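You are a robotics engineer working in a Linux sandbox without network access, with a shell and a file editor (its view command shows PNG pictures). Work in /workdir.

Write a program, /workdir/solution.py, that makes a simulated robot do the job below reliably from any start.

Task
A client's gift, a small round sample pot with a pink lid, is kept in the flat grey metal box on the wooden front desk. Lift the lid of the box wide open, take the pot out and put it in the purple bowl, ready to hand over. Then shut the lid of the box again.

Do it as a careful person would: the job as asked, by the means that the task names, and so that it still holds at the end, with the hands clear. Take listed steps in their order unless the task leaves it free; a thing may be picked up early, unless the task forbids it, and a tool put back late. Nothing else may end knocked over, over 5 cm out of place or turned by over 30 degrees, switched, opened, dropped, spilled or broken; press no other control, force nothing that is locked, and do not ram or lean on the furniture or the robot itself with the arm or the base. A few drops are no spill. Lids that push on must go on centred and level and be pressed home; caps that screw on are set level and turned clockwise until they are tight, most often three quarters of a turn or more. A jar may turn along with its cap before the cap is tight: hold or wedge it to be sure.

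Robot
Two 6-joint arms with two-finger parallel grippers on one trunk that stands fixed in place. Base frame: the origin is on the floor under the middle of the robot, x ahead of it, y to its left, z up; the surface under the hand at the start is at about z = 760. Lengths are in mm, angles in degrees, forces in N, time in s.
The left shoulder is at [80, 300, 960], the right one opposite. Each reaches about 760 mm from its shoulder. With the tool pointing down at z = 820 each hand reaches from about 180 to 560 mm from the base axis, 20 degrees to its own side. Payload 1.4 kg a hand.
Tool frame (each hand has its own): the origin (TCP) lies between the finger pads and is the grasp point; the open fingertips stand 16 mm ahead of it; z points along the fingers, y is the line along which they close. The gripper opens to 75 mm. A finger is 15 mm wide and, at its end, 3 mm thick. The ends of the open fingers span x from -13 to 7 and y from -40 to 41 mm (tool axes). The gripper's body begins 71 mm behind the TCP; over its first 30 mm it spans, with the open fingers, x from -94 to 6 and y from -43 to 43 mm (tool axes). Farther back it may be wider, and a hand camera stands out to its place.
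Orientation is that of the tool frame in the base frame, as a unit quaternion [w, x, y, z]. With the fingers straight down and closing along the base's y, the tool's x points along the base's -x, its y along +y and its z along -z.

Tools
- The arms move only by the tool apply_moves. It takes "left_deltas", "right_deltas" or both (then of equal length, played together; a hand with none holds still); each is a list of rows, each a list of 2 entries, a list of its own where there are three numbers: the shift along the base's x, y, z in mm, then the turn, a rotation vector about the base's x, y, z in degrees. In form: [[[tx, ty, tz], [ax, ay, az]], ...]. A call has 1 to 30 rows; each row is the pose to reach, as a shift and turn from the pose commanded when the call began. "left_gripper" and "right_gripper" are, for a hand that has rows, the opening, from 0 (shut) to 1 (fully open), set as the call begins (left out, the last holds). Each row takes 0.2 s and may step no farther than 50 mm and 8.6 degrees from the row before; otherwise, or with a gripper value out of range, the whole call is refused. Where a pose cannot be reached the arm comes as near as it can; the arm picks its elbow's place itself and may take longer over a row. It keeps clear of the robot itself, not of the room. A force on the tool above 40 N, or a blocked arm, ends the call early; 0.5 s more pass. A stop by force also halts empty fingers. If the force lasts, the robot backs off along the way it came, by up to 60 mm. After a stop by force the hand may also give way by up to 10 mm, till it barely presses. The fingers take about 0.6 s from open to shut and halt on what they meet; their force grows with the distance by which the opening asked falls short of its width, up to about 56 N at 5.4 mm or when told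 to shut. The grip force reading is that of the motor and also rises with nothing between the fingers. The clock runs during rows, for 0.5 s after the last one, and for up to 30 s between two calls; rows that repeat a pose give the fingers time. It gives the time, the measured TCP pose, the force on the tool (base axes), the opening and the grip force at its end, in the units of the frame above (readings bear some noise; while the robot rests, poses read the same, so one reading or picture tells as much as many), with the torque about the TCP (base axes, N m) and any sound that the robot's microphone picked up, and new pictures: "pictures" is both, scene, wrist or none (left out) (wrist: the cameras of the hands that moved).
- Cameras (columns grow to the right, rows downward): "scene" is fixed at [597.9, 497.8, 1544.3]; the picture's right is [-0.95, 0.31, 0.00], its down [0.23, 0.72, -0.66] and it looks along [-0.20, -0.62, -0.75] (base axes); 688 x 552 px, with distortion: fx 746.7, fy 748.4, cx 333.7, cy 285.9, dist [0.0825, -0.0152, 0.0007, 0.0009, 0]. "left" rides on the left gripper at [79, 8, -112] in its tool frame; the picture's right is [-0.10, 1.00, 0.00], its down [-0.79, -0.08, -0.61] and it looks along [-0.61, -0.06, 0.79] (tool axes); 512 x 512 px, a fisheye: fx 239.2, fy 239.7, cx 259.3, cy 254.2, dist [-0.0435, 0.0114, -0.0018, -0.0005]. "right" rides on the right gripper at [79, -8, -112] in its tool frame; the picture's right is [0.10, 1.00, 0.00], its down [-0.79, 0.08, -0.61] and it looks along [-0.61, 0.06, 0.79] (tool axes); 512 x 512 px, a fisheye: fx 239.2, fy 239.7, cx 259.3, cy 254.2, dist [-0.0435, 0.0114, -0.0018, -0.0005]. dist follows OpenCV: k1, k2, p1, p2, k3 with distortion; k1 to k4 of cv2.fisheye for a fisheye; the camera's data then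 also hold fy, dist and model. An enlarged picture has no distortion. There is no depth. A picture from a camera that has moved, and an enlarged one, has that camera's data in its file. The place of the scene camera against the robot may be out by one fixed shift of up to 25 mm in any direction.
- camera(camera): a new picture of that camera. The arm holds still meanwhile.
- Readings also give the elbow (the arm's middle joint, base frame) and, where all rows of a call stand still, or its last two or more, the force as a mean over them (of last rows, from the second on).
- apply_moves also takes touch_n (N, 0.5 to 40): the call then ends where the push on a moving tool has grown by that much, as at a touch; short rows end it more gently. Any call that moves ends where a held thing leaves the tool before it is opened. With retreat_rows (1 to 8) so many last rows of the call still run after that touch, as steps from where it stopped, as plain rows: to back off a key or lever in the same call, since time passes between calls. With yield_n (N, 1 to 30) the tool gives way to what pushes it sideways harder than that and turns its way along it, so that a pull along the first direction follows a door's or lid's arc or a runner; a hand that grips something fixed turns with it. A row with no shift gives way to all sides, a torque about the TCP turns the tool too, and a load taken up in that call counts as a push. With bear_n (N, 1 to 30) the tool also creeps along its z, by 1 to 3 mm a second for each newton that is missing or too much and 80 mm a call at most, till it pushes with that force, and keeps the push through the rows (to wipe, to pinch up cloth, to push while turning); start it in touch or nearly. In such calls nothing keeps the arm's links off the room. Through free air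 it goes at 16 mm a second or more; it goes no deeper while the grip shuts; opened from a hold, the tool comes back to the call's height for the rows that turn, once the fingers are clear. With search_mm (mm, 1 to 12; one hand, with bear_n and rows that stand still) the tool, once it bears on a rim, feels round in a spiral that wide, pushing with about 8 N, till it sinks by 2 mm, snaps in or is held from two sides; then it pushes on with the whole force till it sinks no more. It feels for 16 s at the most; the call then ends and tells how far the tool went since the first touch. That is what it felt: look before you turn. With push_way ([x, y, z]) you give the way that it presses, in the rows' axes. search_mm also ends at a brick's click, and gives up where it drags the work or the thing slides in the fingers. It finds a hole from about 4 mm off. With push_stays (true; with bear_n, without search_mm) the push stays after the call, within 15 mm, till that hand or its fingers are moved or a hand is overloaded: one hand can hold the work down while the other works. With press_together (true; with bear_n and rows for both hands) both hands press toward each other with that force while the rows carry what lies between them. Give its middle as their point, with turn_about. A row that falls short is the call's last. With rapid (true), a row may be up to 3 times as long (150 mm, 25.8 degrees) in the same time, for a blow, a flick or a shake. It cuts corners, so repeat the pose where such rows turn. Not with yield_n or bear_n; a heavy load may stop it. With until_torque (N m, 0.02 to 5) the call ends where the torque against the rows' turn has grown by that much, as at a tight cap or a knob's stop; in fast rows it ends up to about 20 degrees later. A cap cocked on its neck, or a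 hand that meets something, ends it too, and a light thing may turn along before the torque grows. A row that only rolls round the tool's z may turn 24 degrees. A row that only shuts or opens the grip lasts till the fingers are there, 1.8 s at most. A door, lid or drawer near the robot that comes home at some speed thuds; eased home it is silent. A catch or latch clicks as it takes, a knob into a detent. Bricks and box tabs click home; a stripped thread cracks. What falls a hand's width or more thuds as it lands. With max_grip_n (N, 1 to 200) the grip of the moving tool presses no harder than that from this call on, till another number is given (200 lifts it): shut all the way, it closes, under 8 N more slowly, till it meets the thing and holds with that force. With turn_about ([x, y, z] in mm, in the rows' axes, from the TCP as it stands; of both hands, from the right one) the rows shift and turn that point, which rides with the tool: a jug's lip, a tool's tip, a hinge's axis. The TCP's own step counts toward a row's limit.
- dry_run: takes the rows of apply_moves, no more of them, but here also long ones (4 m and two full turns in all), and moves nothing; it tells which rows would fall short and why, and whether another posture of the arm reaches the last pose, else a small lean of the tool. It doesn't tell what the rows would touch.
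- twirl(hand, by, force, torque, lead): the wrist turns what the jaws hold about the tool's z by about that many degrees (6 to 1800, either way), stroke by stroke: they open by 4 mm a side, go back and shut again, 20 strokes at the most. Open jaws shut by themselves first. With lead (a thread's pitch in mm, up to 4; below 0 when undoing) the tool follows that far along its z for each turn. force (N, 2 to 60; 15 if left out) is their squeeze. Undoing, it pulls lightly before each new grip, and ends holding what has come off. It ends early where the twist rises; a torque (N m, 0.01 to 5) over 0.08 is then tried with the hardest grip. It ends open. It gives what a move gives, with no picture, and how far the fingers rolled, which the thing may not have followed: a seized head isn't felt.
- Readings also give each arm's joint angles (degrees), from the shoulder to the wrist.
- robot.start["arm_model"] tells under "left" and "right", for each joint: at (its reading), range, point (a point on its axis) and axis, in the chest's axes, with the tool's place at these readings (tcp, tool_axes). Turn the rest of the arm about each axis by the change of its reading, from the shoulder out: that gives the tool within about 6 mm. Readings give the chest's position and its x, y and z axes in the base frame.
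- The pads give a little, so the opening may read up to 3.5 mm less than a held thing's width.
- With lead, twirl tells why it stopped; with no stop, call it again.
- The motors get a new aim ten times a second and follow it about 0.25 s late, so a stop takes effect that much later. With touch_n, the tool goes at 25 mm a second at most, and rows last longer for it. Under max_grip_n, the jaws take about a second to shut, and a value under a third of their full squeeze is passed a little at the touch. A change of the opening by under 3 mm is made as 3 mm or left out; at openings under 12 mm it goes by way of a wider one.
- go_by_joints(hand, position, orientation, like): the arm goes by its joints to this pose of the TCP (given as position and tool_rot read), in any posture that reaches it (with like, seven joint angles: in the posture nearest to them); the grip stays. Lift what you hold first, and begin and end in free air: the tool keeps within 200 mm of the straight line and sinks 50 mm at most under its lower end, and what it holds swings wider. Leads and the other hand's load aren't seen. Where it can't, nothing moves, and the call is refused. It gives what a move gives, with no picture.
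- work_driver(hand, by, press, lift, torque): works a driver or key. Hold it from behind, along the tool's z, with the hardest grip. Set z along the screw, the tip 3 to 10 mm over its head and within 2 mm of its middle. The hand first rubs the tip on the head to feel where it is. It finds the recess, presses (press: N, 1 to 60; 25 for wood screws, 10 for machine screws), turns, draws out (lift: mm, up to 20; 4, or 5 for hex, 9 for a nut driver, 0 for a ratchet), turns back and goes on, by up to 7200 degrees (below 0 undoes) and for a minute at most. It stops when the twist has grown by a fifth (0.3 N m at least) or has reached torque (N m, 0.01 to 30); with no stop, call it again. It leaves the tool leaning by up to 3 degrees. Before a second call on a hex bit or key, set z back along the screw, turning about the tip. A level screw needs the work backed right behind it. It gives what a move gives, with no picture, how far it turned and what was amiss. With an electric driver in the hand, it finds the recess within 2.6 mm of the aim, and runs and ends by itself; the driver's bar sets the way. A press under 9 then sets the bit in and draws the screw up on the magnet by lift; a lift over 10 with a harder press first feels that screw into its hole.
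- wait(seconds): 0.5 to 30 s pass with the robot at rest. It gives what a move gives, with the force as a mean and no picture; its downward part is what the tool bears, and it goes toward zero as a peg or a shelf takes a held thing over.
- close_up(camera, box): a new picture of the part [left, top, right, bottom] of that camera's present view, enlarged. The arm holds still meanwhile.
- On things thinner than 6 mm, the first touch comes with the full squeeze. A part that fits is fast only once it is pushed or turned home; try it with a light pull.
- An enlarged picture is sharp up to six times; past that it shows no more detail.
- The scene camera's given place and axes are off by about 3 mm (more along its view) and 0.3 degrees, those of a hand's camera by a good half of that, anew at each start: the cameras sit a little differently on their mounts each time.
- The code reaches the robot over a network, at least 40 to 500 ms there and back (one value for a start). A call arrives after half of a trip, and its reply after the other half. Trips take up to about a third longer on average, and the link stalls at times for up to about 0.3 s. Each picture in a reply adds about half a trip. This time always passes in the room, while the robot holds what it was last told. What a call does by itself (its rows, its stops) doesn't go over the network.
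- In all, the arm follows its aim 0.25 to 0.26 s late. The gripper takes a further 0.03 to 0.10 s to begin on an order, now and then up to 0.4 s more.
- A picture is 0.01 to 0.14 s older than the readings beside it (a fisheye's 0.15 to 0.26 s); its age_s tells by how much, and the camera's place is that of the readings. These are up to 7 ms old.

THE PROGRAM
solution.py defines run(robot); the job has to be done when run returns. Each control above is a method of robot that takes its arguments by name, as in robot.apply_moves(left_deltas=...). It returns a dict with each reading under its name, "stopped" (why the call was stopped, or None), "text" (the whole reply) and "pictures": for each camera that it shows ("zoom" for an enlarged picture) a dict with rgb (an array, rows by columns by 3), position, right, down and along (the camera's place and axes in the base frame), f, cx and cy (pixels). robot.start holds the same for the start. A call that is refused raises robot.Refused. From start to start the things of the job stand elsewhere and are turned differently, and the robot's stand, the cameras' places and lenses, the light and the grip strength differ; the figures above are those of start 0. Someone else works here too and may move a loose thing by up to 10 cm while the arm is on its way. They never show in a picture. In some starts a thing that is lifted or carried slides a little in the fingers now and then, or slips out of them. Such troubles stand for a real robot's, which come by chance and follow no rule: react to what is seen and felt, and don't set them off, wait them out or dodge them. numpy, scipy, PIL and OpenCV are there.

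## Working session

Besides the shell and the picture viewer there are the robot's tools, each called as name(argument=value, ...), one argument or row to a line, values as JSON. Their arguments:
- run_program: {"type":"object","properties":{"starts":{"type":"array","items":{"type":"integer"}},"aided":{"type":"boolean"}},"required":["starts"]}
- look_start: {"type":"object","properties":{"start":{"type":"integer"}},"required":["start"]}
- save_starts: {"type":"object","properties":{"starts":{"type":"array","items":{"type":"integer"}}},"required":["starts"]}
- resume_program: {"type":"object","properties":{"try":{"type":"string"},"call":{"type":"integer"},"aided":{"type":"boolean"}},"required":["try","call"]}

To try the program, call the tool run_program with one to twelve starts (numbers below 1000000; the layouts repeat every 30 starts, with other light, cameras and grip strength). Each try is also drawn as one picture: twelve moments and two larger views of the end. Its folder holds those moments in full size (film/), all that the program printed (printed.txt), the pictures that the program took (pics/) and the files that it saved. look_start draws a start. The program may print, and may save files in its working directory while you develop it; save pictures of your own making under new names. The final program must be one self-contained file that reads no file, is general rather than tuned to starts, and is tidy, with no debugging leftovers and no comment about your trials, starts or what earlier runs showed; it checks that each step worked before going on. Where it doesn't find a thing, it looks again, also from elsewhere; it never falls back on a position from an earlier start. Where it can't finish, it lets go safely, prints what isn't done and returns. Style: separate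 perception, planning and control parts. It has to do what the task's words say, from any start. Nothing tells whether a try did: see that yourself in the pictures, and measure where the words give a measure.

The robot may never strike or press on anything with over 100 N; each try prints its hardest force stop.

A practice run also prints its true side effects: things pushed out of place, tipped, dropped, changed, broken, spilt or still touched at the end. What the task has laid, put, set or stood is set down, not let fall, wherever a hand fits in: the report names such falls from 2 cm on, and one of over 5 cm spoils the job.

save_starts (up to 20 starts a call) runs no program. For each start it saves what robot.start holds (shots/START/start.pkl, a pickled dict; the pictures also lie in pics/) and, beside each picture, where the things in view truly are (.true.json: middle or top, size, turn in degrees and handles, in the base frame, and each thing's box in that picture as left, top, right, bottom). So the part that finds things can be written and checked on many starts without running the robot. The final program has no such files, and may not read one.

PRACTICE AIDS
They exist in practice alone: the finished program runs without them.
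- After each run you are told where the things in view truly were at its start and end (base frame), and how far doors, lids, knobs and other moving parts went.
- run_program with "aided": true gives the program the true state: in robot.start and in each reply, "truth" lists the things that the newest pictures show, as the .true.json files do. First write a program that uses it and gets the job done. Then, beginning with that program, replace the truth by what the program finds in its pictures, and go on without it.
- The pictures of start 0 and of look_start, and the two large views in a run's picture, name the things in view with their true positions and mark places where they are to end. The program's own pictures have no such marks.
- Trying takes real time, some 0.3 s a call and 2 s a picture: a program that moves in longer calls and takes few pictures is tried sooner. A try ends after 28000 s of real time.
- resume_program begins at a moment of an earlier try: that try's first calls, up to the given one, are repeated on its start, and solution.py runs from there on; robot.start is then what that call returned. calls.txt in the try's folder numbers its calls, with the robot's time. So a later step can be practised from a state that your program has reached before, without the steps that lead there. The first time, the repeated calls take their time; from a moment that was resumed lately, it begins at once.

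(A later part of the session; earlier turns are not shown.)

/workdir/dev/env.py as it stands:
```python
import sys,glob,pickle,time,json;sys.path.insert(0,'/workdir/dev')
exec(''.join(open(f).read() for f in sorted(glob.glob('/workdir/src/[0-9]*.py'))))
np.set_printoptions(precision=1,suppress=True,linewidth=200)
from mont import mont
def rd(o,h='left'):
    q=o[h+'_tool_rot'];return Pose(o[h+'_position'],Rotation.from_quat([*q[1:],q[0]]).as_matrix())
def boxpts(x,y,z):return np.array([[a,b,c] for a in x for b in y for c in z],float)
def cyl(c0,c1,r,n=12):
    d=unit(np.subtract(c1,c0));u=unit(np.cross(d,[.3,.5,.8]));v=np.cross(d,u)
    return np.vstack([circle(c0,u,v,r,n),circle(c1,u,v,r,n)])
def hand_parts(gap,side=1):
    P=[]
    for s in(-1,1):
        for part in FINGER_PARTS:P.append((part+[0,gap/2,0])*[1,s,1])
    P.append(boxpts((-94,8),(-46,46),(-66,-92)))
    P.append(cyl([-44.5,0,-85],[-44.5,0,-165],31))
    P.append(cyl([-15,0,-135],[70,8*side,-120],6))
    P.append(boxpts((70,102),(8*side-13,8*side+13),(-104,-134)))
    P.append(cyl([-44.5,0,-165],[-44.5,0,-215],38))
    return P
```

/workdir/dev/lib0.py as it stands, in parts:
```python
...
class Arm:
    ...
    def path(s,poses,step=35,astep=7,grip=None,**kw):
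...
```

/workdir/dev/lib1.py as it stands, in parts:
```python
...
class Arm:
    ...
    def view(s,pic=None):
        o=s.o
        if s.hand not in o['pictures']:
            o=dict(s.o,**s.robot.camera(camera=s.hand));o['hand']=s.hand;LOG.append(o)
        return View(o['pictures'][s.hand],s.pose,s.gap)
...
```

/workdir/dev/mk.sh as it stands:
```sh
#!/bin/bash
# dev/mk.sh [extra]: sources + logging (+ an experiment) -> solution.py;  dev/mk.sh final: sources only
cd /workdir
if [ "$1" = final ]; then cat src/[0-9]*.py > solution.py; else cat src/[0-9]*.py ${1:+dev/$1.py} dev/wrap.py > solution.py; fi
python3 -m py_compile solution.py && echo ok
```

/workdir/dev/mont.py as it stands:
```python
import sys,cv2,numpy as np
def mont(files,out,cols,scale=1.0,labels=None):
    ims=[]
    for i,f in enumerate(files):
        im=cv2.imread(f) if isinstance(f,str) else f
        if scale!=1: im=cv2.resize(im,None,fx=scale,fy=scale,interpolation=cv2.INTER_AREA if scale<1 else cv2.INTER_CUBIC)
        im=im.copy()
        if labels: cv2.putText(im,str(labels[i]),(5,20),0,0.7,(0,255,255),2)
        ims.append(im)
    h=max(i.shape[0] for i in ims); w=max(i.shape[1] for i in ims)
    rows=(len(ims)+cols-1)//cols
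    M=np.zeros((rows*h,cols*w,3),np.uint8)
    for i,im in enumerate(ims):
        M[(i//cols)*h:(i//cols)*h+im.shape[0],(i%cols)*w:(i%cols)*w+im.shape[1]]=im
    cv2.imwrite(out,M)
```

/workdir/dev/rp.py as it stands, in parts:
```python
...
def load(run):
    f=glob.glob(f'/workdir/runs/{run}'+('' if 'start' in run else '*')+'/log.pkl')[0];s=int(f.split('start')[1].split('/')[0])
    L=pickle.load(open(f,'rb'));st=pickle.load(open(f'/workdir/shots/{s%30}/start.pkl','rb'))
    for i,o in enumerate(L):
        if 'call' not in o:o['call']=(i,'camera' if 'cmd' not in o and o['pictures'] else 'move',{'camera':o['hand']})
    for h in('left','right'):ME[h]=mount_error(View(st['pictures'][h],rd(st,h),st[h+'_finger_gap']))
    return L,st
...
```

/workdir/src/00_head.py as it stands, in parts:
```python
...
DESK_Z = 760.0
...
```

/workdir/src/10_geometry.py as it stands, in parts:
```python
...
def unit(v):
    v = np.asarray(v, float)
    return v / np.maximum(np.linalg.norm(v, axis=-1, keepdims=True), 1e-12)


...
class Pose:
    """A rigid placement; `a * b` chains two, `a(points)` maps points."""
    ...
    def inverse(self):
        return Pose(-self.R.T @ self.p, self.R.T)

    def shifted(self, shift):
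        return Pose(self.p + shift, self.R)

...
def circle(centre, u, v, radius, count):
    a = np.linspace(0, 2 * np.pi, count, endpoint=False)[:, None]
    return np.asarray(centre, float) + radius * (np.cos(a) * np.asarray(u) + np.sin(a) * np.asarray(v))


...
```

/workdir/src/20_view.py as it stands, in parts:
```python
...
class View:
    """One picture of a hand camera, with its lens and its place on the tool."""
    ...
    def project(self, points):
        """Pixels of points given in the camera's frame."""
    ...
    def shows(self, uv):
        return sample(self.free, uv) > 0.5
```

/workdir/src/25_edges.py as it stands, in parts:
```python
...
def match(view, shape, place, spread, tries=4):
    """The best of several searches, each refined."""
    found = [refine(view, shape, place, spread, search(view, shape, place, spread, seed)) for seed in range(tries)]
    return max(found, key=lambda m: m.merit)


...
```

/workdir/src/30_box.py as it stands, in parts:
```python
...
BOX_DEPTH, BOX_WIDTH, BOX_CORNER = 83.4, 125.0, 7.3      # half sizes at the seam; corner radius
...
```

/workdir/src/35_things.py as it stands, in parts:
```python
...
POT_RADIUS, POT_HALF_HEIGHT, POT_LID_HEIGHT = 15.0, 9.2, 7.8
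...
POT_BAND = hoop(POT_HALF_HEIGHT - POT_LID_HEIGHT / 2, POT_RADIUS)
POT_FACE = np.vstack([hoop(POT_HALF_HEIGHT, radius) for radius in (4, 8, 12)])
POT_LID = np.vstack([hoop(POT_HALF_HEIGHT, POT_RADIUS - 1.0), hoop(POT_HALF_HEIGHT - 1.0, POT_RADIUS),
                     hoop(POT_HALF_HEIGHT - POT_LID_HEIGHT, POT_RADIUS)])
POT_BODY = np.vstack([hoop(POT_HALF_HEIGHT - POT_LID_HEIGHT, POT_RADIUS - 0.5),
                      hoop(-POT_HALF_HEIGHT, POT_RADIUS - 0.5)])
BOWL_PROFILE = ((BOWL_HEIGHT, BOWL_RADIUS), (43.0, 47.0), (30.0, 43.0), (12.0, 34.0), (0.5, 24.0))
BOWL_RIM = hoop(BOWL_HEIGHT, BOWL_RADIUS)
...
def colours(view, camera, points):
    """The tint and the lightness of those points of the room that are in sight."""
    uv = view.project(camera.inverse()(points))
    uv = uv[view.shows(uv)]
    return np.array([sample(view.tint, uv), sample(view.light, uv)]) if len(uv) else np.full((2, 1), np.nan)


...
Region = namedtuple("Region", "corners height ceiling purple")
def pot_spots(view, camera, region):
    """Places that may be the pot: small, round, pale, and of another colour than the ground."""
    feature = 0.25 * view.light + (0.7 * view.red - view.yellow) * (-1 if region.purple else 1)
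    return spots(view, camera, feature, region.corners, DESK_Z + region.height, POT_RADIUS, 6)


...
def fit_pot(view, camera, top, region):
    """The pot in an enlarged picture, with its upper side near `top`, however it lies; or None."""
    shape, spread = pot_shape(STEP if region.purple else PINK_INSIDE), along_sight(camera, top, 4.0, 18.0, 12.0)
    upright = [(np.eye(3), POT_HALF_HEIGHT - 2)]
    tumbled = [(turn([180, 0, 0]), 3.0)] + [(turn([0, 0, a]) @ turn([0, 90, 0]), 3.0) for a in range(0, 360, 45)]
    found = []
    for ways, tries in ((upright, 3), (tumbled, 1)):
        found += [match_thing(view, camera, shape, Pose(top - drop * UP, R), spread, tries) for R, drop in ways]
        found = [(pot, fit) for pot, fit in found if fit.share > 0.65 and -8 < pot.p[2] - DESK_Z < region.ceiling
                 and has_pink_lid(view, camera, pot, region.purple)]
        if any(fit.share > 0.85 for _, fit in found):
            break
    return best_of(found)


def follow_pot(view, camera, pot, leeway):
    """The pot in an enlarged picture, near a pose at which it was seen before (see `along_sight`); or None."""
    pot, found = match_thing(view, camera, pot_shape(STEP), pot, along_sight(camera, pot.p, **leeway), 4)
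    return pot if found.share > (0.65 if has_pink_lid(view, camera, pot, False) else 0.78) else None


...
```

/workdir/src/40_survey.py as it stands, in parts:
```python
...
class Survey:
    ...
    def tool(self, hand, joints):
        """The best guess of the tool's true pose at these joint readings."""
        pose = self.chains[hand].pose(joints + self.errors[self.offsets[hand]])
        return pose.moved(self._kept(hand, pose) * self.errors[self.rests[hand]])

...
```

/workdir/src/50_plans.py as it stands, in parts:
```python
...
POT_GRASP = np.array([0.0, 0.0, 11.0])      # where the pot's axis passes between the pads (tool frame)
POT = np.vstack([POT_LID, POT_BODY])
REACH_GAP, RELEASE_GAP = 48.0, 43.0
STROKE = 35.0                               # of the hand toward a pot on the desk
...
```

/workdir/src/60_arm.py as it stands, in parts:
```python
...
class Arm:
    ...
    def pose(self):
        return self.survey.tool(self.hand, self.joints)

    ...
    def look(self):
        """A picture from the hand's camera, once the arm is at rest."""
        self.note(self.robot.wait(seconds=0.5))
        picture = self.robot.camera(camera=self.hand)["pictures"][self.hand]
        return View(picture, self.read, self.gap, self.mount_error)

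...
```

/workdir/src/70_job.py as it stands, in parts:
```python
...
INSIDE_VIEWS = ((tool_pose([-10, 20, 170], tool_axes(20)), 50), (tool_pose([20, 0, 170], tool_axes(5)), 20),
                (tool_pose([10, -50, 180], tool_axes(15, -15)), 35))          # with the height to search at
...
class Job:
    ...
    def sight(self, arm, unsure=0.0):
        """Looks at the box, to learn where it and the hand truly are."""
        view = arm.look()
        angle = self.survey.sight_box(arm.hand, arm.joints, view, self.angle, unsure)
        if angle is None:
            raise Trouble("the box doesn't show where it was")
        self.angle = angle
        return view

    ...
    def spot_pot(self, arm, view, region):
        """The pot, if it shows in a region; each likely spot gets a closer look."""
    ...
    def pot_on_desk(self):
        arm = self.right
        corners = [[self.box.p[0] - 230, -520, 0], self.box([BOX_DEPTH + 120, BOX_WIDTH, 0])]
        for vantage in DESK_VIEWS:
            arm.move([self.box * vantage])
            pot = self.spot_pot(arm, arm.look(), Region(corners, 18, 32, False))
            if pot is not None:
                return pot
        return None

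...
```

```bash
cd /workdir && nproc && free -g | head -2 && cat dev/potfit.py | head -40 && ls -la runs/047_start114/log.pkl && for r in 031 032 033 034 035 036 038 039 040 042; do ls runs/${r}_*/log.pkl 2>/dev/null | wc -l; done
```

```text
2
               total        used        free      shared  buff/cache   available
Mem:               3           0           2           0           1           3
from rp import *
import env
AX=unit([-.11,.245,.965])
def zooms(run):
    L,st=load(run)
    for i,o in enumerate(L):
        if o['call'][1]=='close_up':
            h=o['call'][2]['camera'];e=o['est'];tool=Pose(*e[h]);B=Pose(*e['box'])
            v=View(o['pictures']['zoom'],rd(o,h),o[h+'_finger_gap'],ME[h],shrink=2)
            t=T(o,'sample pot of cream');b=None
            for p in L[i::-1]:
                b=b or T(p,'cash box')
            if t is None:continue
            TB=Pose([b['centre'][0],b['centre'][1],760],turn([0,0,b['yaw']+90]))
            yield o,h,v,tool*v.mount,B(TB.inverse()(t['centre'])),t
def upr(p,ax):
    u=unit(np.cross([0,1,0],ax));return Pose(p,np.array([u,np.cross(ax,u),ax]).T)
def tile(v,cam,p,shape,n=380):
    c=p.inverse()*cam;im=draw(v,shape(c.p,1),c,2);uv=(v.project(cam.inverse()(p.p))*2).astype(int)
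    return cv2.resize(cv2.getRectSubPix(im,(260,260),tuple(map(float,uv))),(n,n))
def sheet(ims,c=4):
    ims=list(ims)
    while len(ims)%c:ims.append(ims[0]*0)
    cv2.imwrite('m1.png',np.vstack([np.hstack(ims[i:i+c]) for i in range(0,len(ims),c)]))
if __name__=='__main__':
    ims=[];S=pot_shape(PINK_INSIDE)
    for run in sys.argv[1:]:
        for o,h,v,cam,tp,t in zooms(run):
            if o['tag'] not in('pick','pot_in_box') or t['tilt']!=15:continue
            p,m=match_thing(v,cam,S,upr(tp,AX),along_sight(cam,tp,4.,8.,3.),3)
            q,n=match_thing(v,cam,S,upr(tp,UP),along_sight(cam,tp,4.,8.,14.),4)
            print(run,h,p.p-tp,p.R[:,2]*10,'%.2f %.3f'%(m.share,m.merit),'|',q.p-tp,q.R[:,2]*10,'%.2f %.3f'%(n.share,n.merit))
            ims+=[tile(v,cam,p,S),tile(v,cam,q,S)]
    sheet(ims[:4]+ims[16:20]+ims[-4:])
-rw-r--r-- 1 agent agent 105852145 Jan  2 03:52 runs/047_start114/log.pkl
4
8
2
5
12
3
3
0
0
2
```

```bash
cd /workdir/dev && cat rp.py | head -30; cat > phantom.py <<'E'
from env import *
import re,os
# replay the search zooms; keep every candidate that passes the present tests, with its features
def feat(view,camera,pot):
    eye = pot.inverse()(camera.p)
    band = POT_BAND[np.sum(unit(POT_BAND * [1, 1, 0]) * unit(eye - POT_BAND), axis=1) > 0.3]
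    lid = colours(view, camera, pot(np.vstack([band, POT_FACE[unit(eye - POT_FACE)[:, 2] > 0.15]])))
    around = colours(view, camera, circle(pot.p, camera.R[:, 0], camera.R[:, 1], 1.8 * POT_RADIUS, 36))
    pinker, lighter = np.median(lid, axis=1) - np.median(around, axis=1)
    shown=view.shows(view.project(camera.inverse()(pot(POT)))).mean()
    return np.ptp(np.percentile(lid[0], [10, 90])),pinker,lighter,shown,np.median(lid[0])-np.median(view.tint),np.median(lid[1])-np.percentile(view.light,90)
def one(d):
    L=pickle.load(open(d+'/log.pkl','rb'));out=[]
    hits=[int(l.split()[0]) for l in open(d+'/dev.txt') if re.match(r'\s*\d+\s+fit_pot \[',l)]
    for n in hits:
        o=L[n-1]
        if o['tag'] not in('pot_in_box','pot_on_desk'):continue
        h=o['call'][2]['camera'];k=n-1
        while L[k]['call'][1]!='camera':k-=1
        e=o['est'];tool=Pose(*e[h]);B=Pose(*e['box'])
        wide=View(L[k]['pictures'][h],rd(o,h),o[h+'_finger_gap'])
        v=View(o['pictures']['zoom'],rd(o,h),o[h+'_finger_gap'],shrink=2);cam=tool*v.mount
        if o['tag']=='pot_in_box':
            t=B.inverse()(tool.p);hh=min(INSIDE_VIEWS,key=lambda x:np.linalg.norm(x[0].p-t))[1]
            reg=Region(B([[-BOX_DEPTH, -BOX_WIDTH, 0], [BOX_DEPTH, BOX_WIDTH, 0]]),hh,95,False)
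        else:reg=Region([[B.p[0] - 230, -520, 0], B([BOX_DEPTH + 120, BOX_WIDTH, 0])],18,32,False)
        tops=pot_spots(wide,tool*wide.mount,reg)
        if not tops:continue
        bx=o['call'][2]['box'];c=np.array([bx[0]+bx[2],bx[1]+bx[3]])/2
        top=min(tops,key=lambda t:np.linalg.norm(wide.project((tool*wide.mount).inverse()(t))-c))
        tp=None
        for p in L[n-1::-1]:
            tp=next((x for x in p.get('truth',[]) if x['name']=='sample pot of cream'),None)
            if tp:break
        got={}
        global best_of
        def spy(found):
            got['f']=found;return max(found, key=lambda pair: pair[1].merit)[0] if found else None
        import env;env.best_of=spy
        P=fit_pot(v,cam,top,reg)
        if P is None:out.append((d[-12:],n,o['tag'],None));continue
        m=max(got['f'],key=lambda p:p[1].merit)[1]
        uv=v.project(cam.inverse()(P.p))*2
        im=np.asarray(o['pictures']['zoom']['rgb'])[...,::-1].copy()
        for q in v.project(cam.inverse()(P(POT_LID[::2])))*2:cv2.circle(im,tuple(int(x) for x in q),1,(0,255,0),-1)
        im=cv2.resize(cv2.getRectSubPix(im,(300,300),tuple(map(float,uv))),(200,200))
        out.append((d[-12:],n,o['tag'],P.p-tp['centre'] if tp else None,P.R[:,2],m.share,m.merit,feat(v,cam,P),im,np.linalg.norm(np.cross(P.p-top,unit(top-cam.p)))))
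    return out
if __name__=='__main__':
    from multiprocessing import Pool
    ds=[d for r in sys.argv[1:] for d in sorted(glob.glob('/workdir/runs/%s_*'%r)) if os.path.exists(d+'/log.pkl')]
    with Pool(2) as p:R=sum(p.map(one,ds,1),[])
    pickle.dump(R,open('phantom.pkl','wb'))
E
timeout 560 python3 phantom.py 031 034 035 036 046 047; python3 - <<'E'
import pickle,numpy as np
np.set_printoptions(precision=2,suppress=True,linewidth=200)
R=pickle.load(open('/workdir/dev/phantom.pkl','rb'))
print(len(R),sum(r[3] is None for r in R))
R=[r for r in R if r[3] is not None]
for r in sorted(R,key=lambda r:-np.linalg.norm(r[3]))[:32]:print(r[0],r[1],r[2][4:],'err %.0f az %.1f share %.2f merit %.2f'%(np.linalg.norm(r[3]),r[4][2],r[5],r[6]),np.array(r[7]),'off %.0f'%r[9])
G=[r for r in R if np.linalg.norm(r[3])<14]
print(len(G));print(np.percentile([[r[5],r[6],*r[7],r[9]] for r in G],[0,2,10,50,90,100],axis=0))
E
```

```text
# replay a logged run through the survey
from env import *
def draw(view,edges,cam,sc=2):
    im=cv2.resize((255*(view.rgb[...,::-1]/255.)**.75).astype(np.uint8),None,fx=sc,fy=sc,interpolation=cv2.INTER_CUBIC)
    uv=view.project(cam.inverse()(edges.points));ok=view.shows(uv)
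    for u,k,o in zip(uv,edges.kinds,ok):
        if o: cv2.circle(im,tuple(int(v) for v in (u+.5)*sc),1,[(255,255,0),(0,0,255),(255,0,255),(0,255,0),(0,255,255)][k],-1)
    return im
def T(o,name):
    for x in o.get('truth',[]):
        if x['name']==name:return x
ME={}
def load(run):
    f=glob.glob(f'/workdir/runs/{run}'+('' if 'start' in run else '*')+'/log.pkl')[0];s=int(f.split('start')[1].split('/')[0])
    L=pickle.load(open(f,'rb'));st=pickle.load(open(f'/workdir/shots/{s%30}/start.pkl','rb'))
    for i,o in enumerate(L):
        if 'call' not in o:o['call']=(i,'camera' if 'cmd' not in o and o['pictures'] else 'move',{'camera':o['hand']})
    for h in('left','right'):ME[h]=mount_error(View(st['pictures'][h],rd(st,h),st[h+'_finger_gap']))
    return L,st
def looks(L,chains):
    for o in L:
        if o['call'][1]!='camera':continue
        h=o['call'][2]['camera']
        if h=='scene':continue
        c=chains[h];q,_=c.solve(rd(o,h),np.array(o[h+'_joint angles'])[c.used])
        yield o,h,q,View(o['pictures'][h],rd(o,h),o[h+'_finger_gap'],ME[h])
123 12
047_start116 326 in_box err 235 az -1.0 share 0.68 merit 0.76 [ 0.01 -0.25  2.19  1.   -0.21  0.72] off 8
046_start110 325 in_box err 221 az -0.4 share 0.67 merit 0.83 [ 0.05  0.48  0.09  1.    0.48 -0.31] off 12
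047_start114 156 in_box err 220 az -0.7 share 0.69 merit 0.84 [ 0.06  0.46  0.54  1.    0.5  -0.3 ] off 10
047_start110 225 in_box err 217 az -0.4 share 0.67 merit 0.82 [ 0.12  0.48  0.12  1.    0.49 -0.29] off 12
047_start113 213 in_box err 123 az -1.0 share 0.73 merit 0.79 [ 0.01 -0.27  2.13  1.   -0.21  0.73] off 7
046_start111 108 in_box err 21 az 1.0 share 0.99 merit 0.98 [0.03 0.15 0.75 1.   0.16 0.32] off 5
047_start116 177 on_desk err 19 az 1.0 share 0.79 merit 0.88 [0.01 0.03 0.31 1.   0.03 0.19] off 4
/034_start64 297 in_box err 18 az 1.0 share 0.96 merit 0.93 [ 0.05 -0.03  0.6   1.   -0.01  0.28] off 3
046_start111 185 on_desk err 18 az 0.0 share 0.75 merit 0.80 [0.12 0.22 0.21 1.   0.22 0.06] off 2
/034_start64 233 in_box err 18 az 1.0 share 0.99 merit 0.98 [0.03 0.15 0.67 1.   0.15 0.33] off 4
/034_start64 271 in_box err 18 az 0.8 share 0.79 merit 0.83 [ 0.05 -0.06  0.79  1.   -0.04  0.27] off 5
/035_start73 106 in_box err 17 az 1.0 share 0.98 merit 0.97 [0.02 0.18 0.63 1.   0.19 0.35] off 2
/035_start73 143 in_box err 17 az 1.0 share 0.97 merit 0.96 [0.03 0.16 0.63 1.   0.17 0.33] off 2
046_start106 172 on_desk err 15 az 0.0 share 1.00 merit 0.96 [0.04 0.23 0.19 1.   0.21 0.07] off 3
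047_start115 99 in_box err 15 az 1.0 share 0.98 merit 0.98 [0.02 0.18 0.72 1.   0.18 0.35] off 2
047_start116 241 on_desk err 15 az -0.9 share 0.94 merit 0.97 [ 0.06  0.17  0.03  1.    0.18 -0.11] off 4
/036_start78 109 in_box err 14 az 0.9 share 0.95 merit 0.98 [0.02 0.18 0.74 1.   0.18 0.35] off 3
046_start107 146 in_box err 14 az 1.0 share 1.00 merit 1.00 [0.04 0.2  0.85 1.   0.22 0.15] off 5
/031_start18 94 in_box err 14 az 1.0 share 0.96 merit 0.97 [0.02 0.18 0.67 1.   0.18 0.35] off 2
046_start107 94 in_box err 14 az 1.0 share 0.98 merit 0.97 [0.02 0.18 0.65 1.   0.18 0.34] off 3
046_start103 249 in_box err 14 az 0.0 share 0.85 merit 0.91 [ 0.05  0.2   0.38  1.    0.19 -0.25] off 5
046_start103 189 in_box err 13 az 0.0 share 0.84 merit 0.90 [ 0.07  0.19  0.35  1.    0.19 -0.31] off 7
046_start103 219 in_box err 13 az 0.1 share 0.90 merit 0.92 [ 0.05  0.18  0.34  1.    0.19 -0.31] off 5
046_start103 279 in_box err 13 az 0.1 share 0.90 merit 0.93 [ 0.05  0.18  0.33  1.    0.18 -0.33] off 5
047_start116 101 in_box err 13 az 1.0 share 0.96 merit 0.95 [0.02 0.16 0.64 1.   0.17 0.33] off 3
/036_start60 116 in_box err 13 az 1.0 share 0.96 merit 0.96 [0.02 0.17 0.68 1.   0.18 0.34] off 4
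046_start103 158 in_box err 12 az 0.1 share 0.88 merit 0.93 [ 0.05  0.19  0.33  1.    0.18 -0.36] off 4
047_start115 157 in_box err 12 az 1.0 share 0.97 merit 1.00 [0.03 0.2  0.3  1.   0.21 0.09] off 6
046_start103 104 in_box err 12 az 0.9 share 0.94 merit 0.96 [0.02 0.17 0.85 1.   0.18 0.35] off 2
/035_start77 93 in_box err 12 az 1.0 share 0.96 merit 0.96 [0.02 0.17 0.65 1.   0.18 0.34] off 1
047_start117 365 in_box err 12 az -0.1 share 0.79 merit 0.91 [ 0.04  0.23  0.38  1.    0.21 -0.32] off 4
047_start117 310 in_box err 12 az -0.1 share 0.77 merit 0.90 [ 0.07  0.23  0.28  1.    0.21 -0.38] off 2
91
[[ 0.76  0.74  0.01  0.11 -0.87  1.    0.12 -1.43  0.27]
 [ 0.78  0.81  0.02  0.13 -0.85  1.    0.15 -1.41  0.71]
 [ 0.85  0.9   0.02  0.17 -0.28  1.    0.17 -0.74  1.93]
 [ 0.94  0.96  0.04  0.18  0.52  1.    0.18  0.11  3.52]
 [ 0.99  1.03  0.11  0.24  0.8   1.    0.24  0.35  6.21]
 [ 1.    1.06  0.15  0.33  0.87  1.    0.33  0.36 11.34]]
```

```bash
cd /workdir && python3 - <<'E'
import glob,re,numpy as np,collections
S=collections.defaultdict(list)
for f in glob.glob('/workdir/runs/0[34]*/dev.txt'):
    ls=open(f).read().split('\n')
    for i,l in enumerate(ls):
        m=re.match(r'\s*\d+\s+fit_pot \[([^]]*)\] \[([^]]*)\] share ([\d.]+)',l)
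        if m:
            ax=float(m.group(2).split()[2]);nxt=ls[i+1].split()[1] if len(ls[i+1].split())>1 else ''
            S[(nxt,'upright' if ax>9 else 'tumbled')].append(float(m.group(3)))
for k,v in S.items():print(k,len(v),np.sort(v)[:12])
E
```

```text
('pot_in_box', 'upright') 72 [0.9  0.91 0.91 0.91 0.91 0.91 0.91 0.92 0.92 0.92 0.92 0.92]
('pot_is_in_bowl', 'upright') 46 [0.49 0.87 0.89 0.95 0.95 0.95 0.95 0.95 0.96 0.96 0.96 0.96]
('pot_on_desk', 'tumbled') 19 [0.38 0.39 0.39 0.41 0.41 0.42 0.42 0.43 0.47 0.47 0.48 0.48]
('pot_in_box', 'tumbled') 42 [0.32 0.33 0.37 0.38 0.39 0.4  0.41 0.42 0.44 0.44 0.45 0.45]
('pot_on_desk', 'upright') 16 [0.5  0.68 0.85 0.85 0.85 0.86 0.86 0.91 0.91 0.91 0.92 0.92]
('pot_is_in_bowl', 'tumbled') 3 [0.4  0.5  0.87]
```

```bash
cd /workdir && python3 - <<'E'
def sub(f,a,b):
    s=open(f).read();assert s.count(a)==1,(f,a,s.count(a));open(f,'w').write(s.replace(a,b))
f='src/35_things.py'
sub(f,"if fit.share > 0.65 and -8 < pot.p[2]","if fit.share > 0.74 and -8 < pot.p[2]")
sub(f,'''def follow_pot(''','''def grounded(pot, eye):
    """The pot, moved along the line of sight till it rests on the desk."""
    sight = pot.p - eye
    return pot.shifted(sight * (DESK_Z - pot(POT)[:, 2].min()) / sight[2])


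def follow_pot(''')
sub(f,'''BOWL_PROFILE =''','''POT = np.vstack([POT_LID, POT_BODY])
BOWL_PROFILE =''')
sub('src/50_plans.py','POT = np.vstack([POT_LID, POT_BODY])\n','')
sub('src/70_job.py','''            pot = self.spot_pot(arm, arm.look(), Region(corners, 18, 32, False))
            if pot is not None:
                return pot
''','''            view = arm.look()
            pot = self.spot_pot(arm, view, Region(corners, 18, 32, False))
            if pot is not None:
                return grounded(pot, arm.pose(view.mount.p))
''')
E
dev/mk.sh e24
```

```text
ok
```

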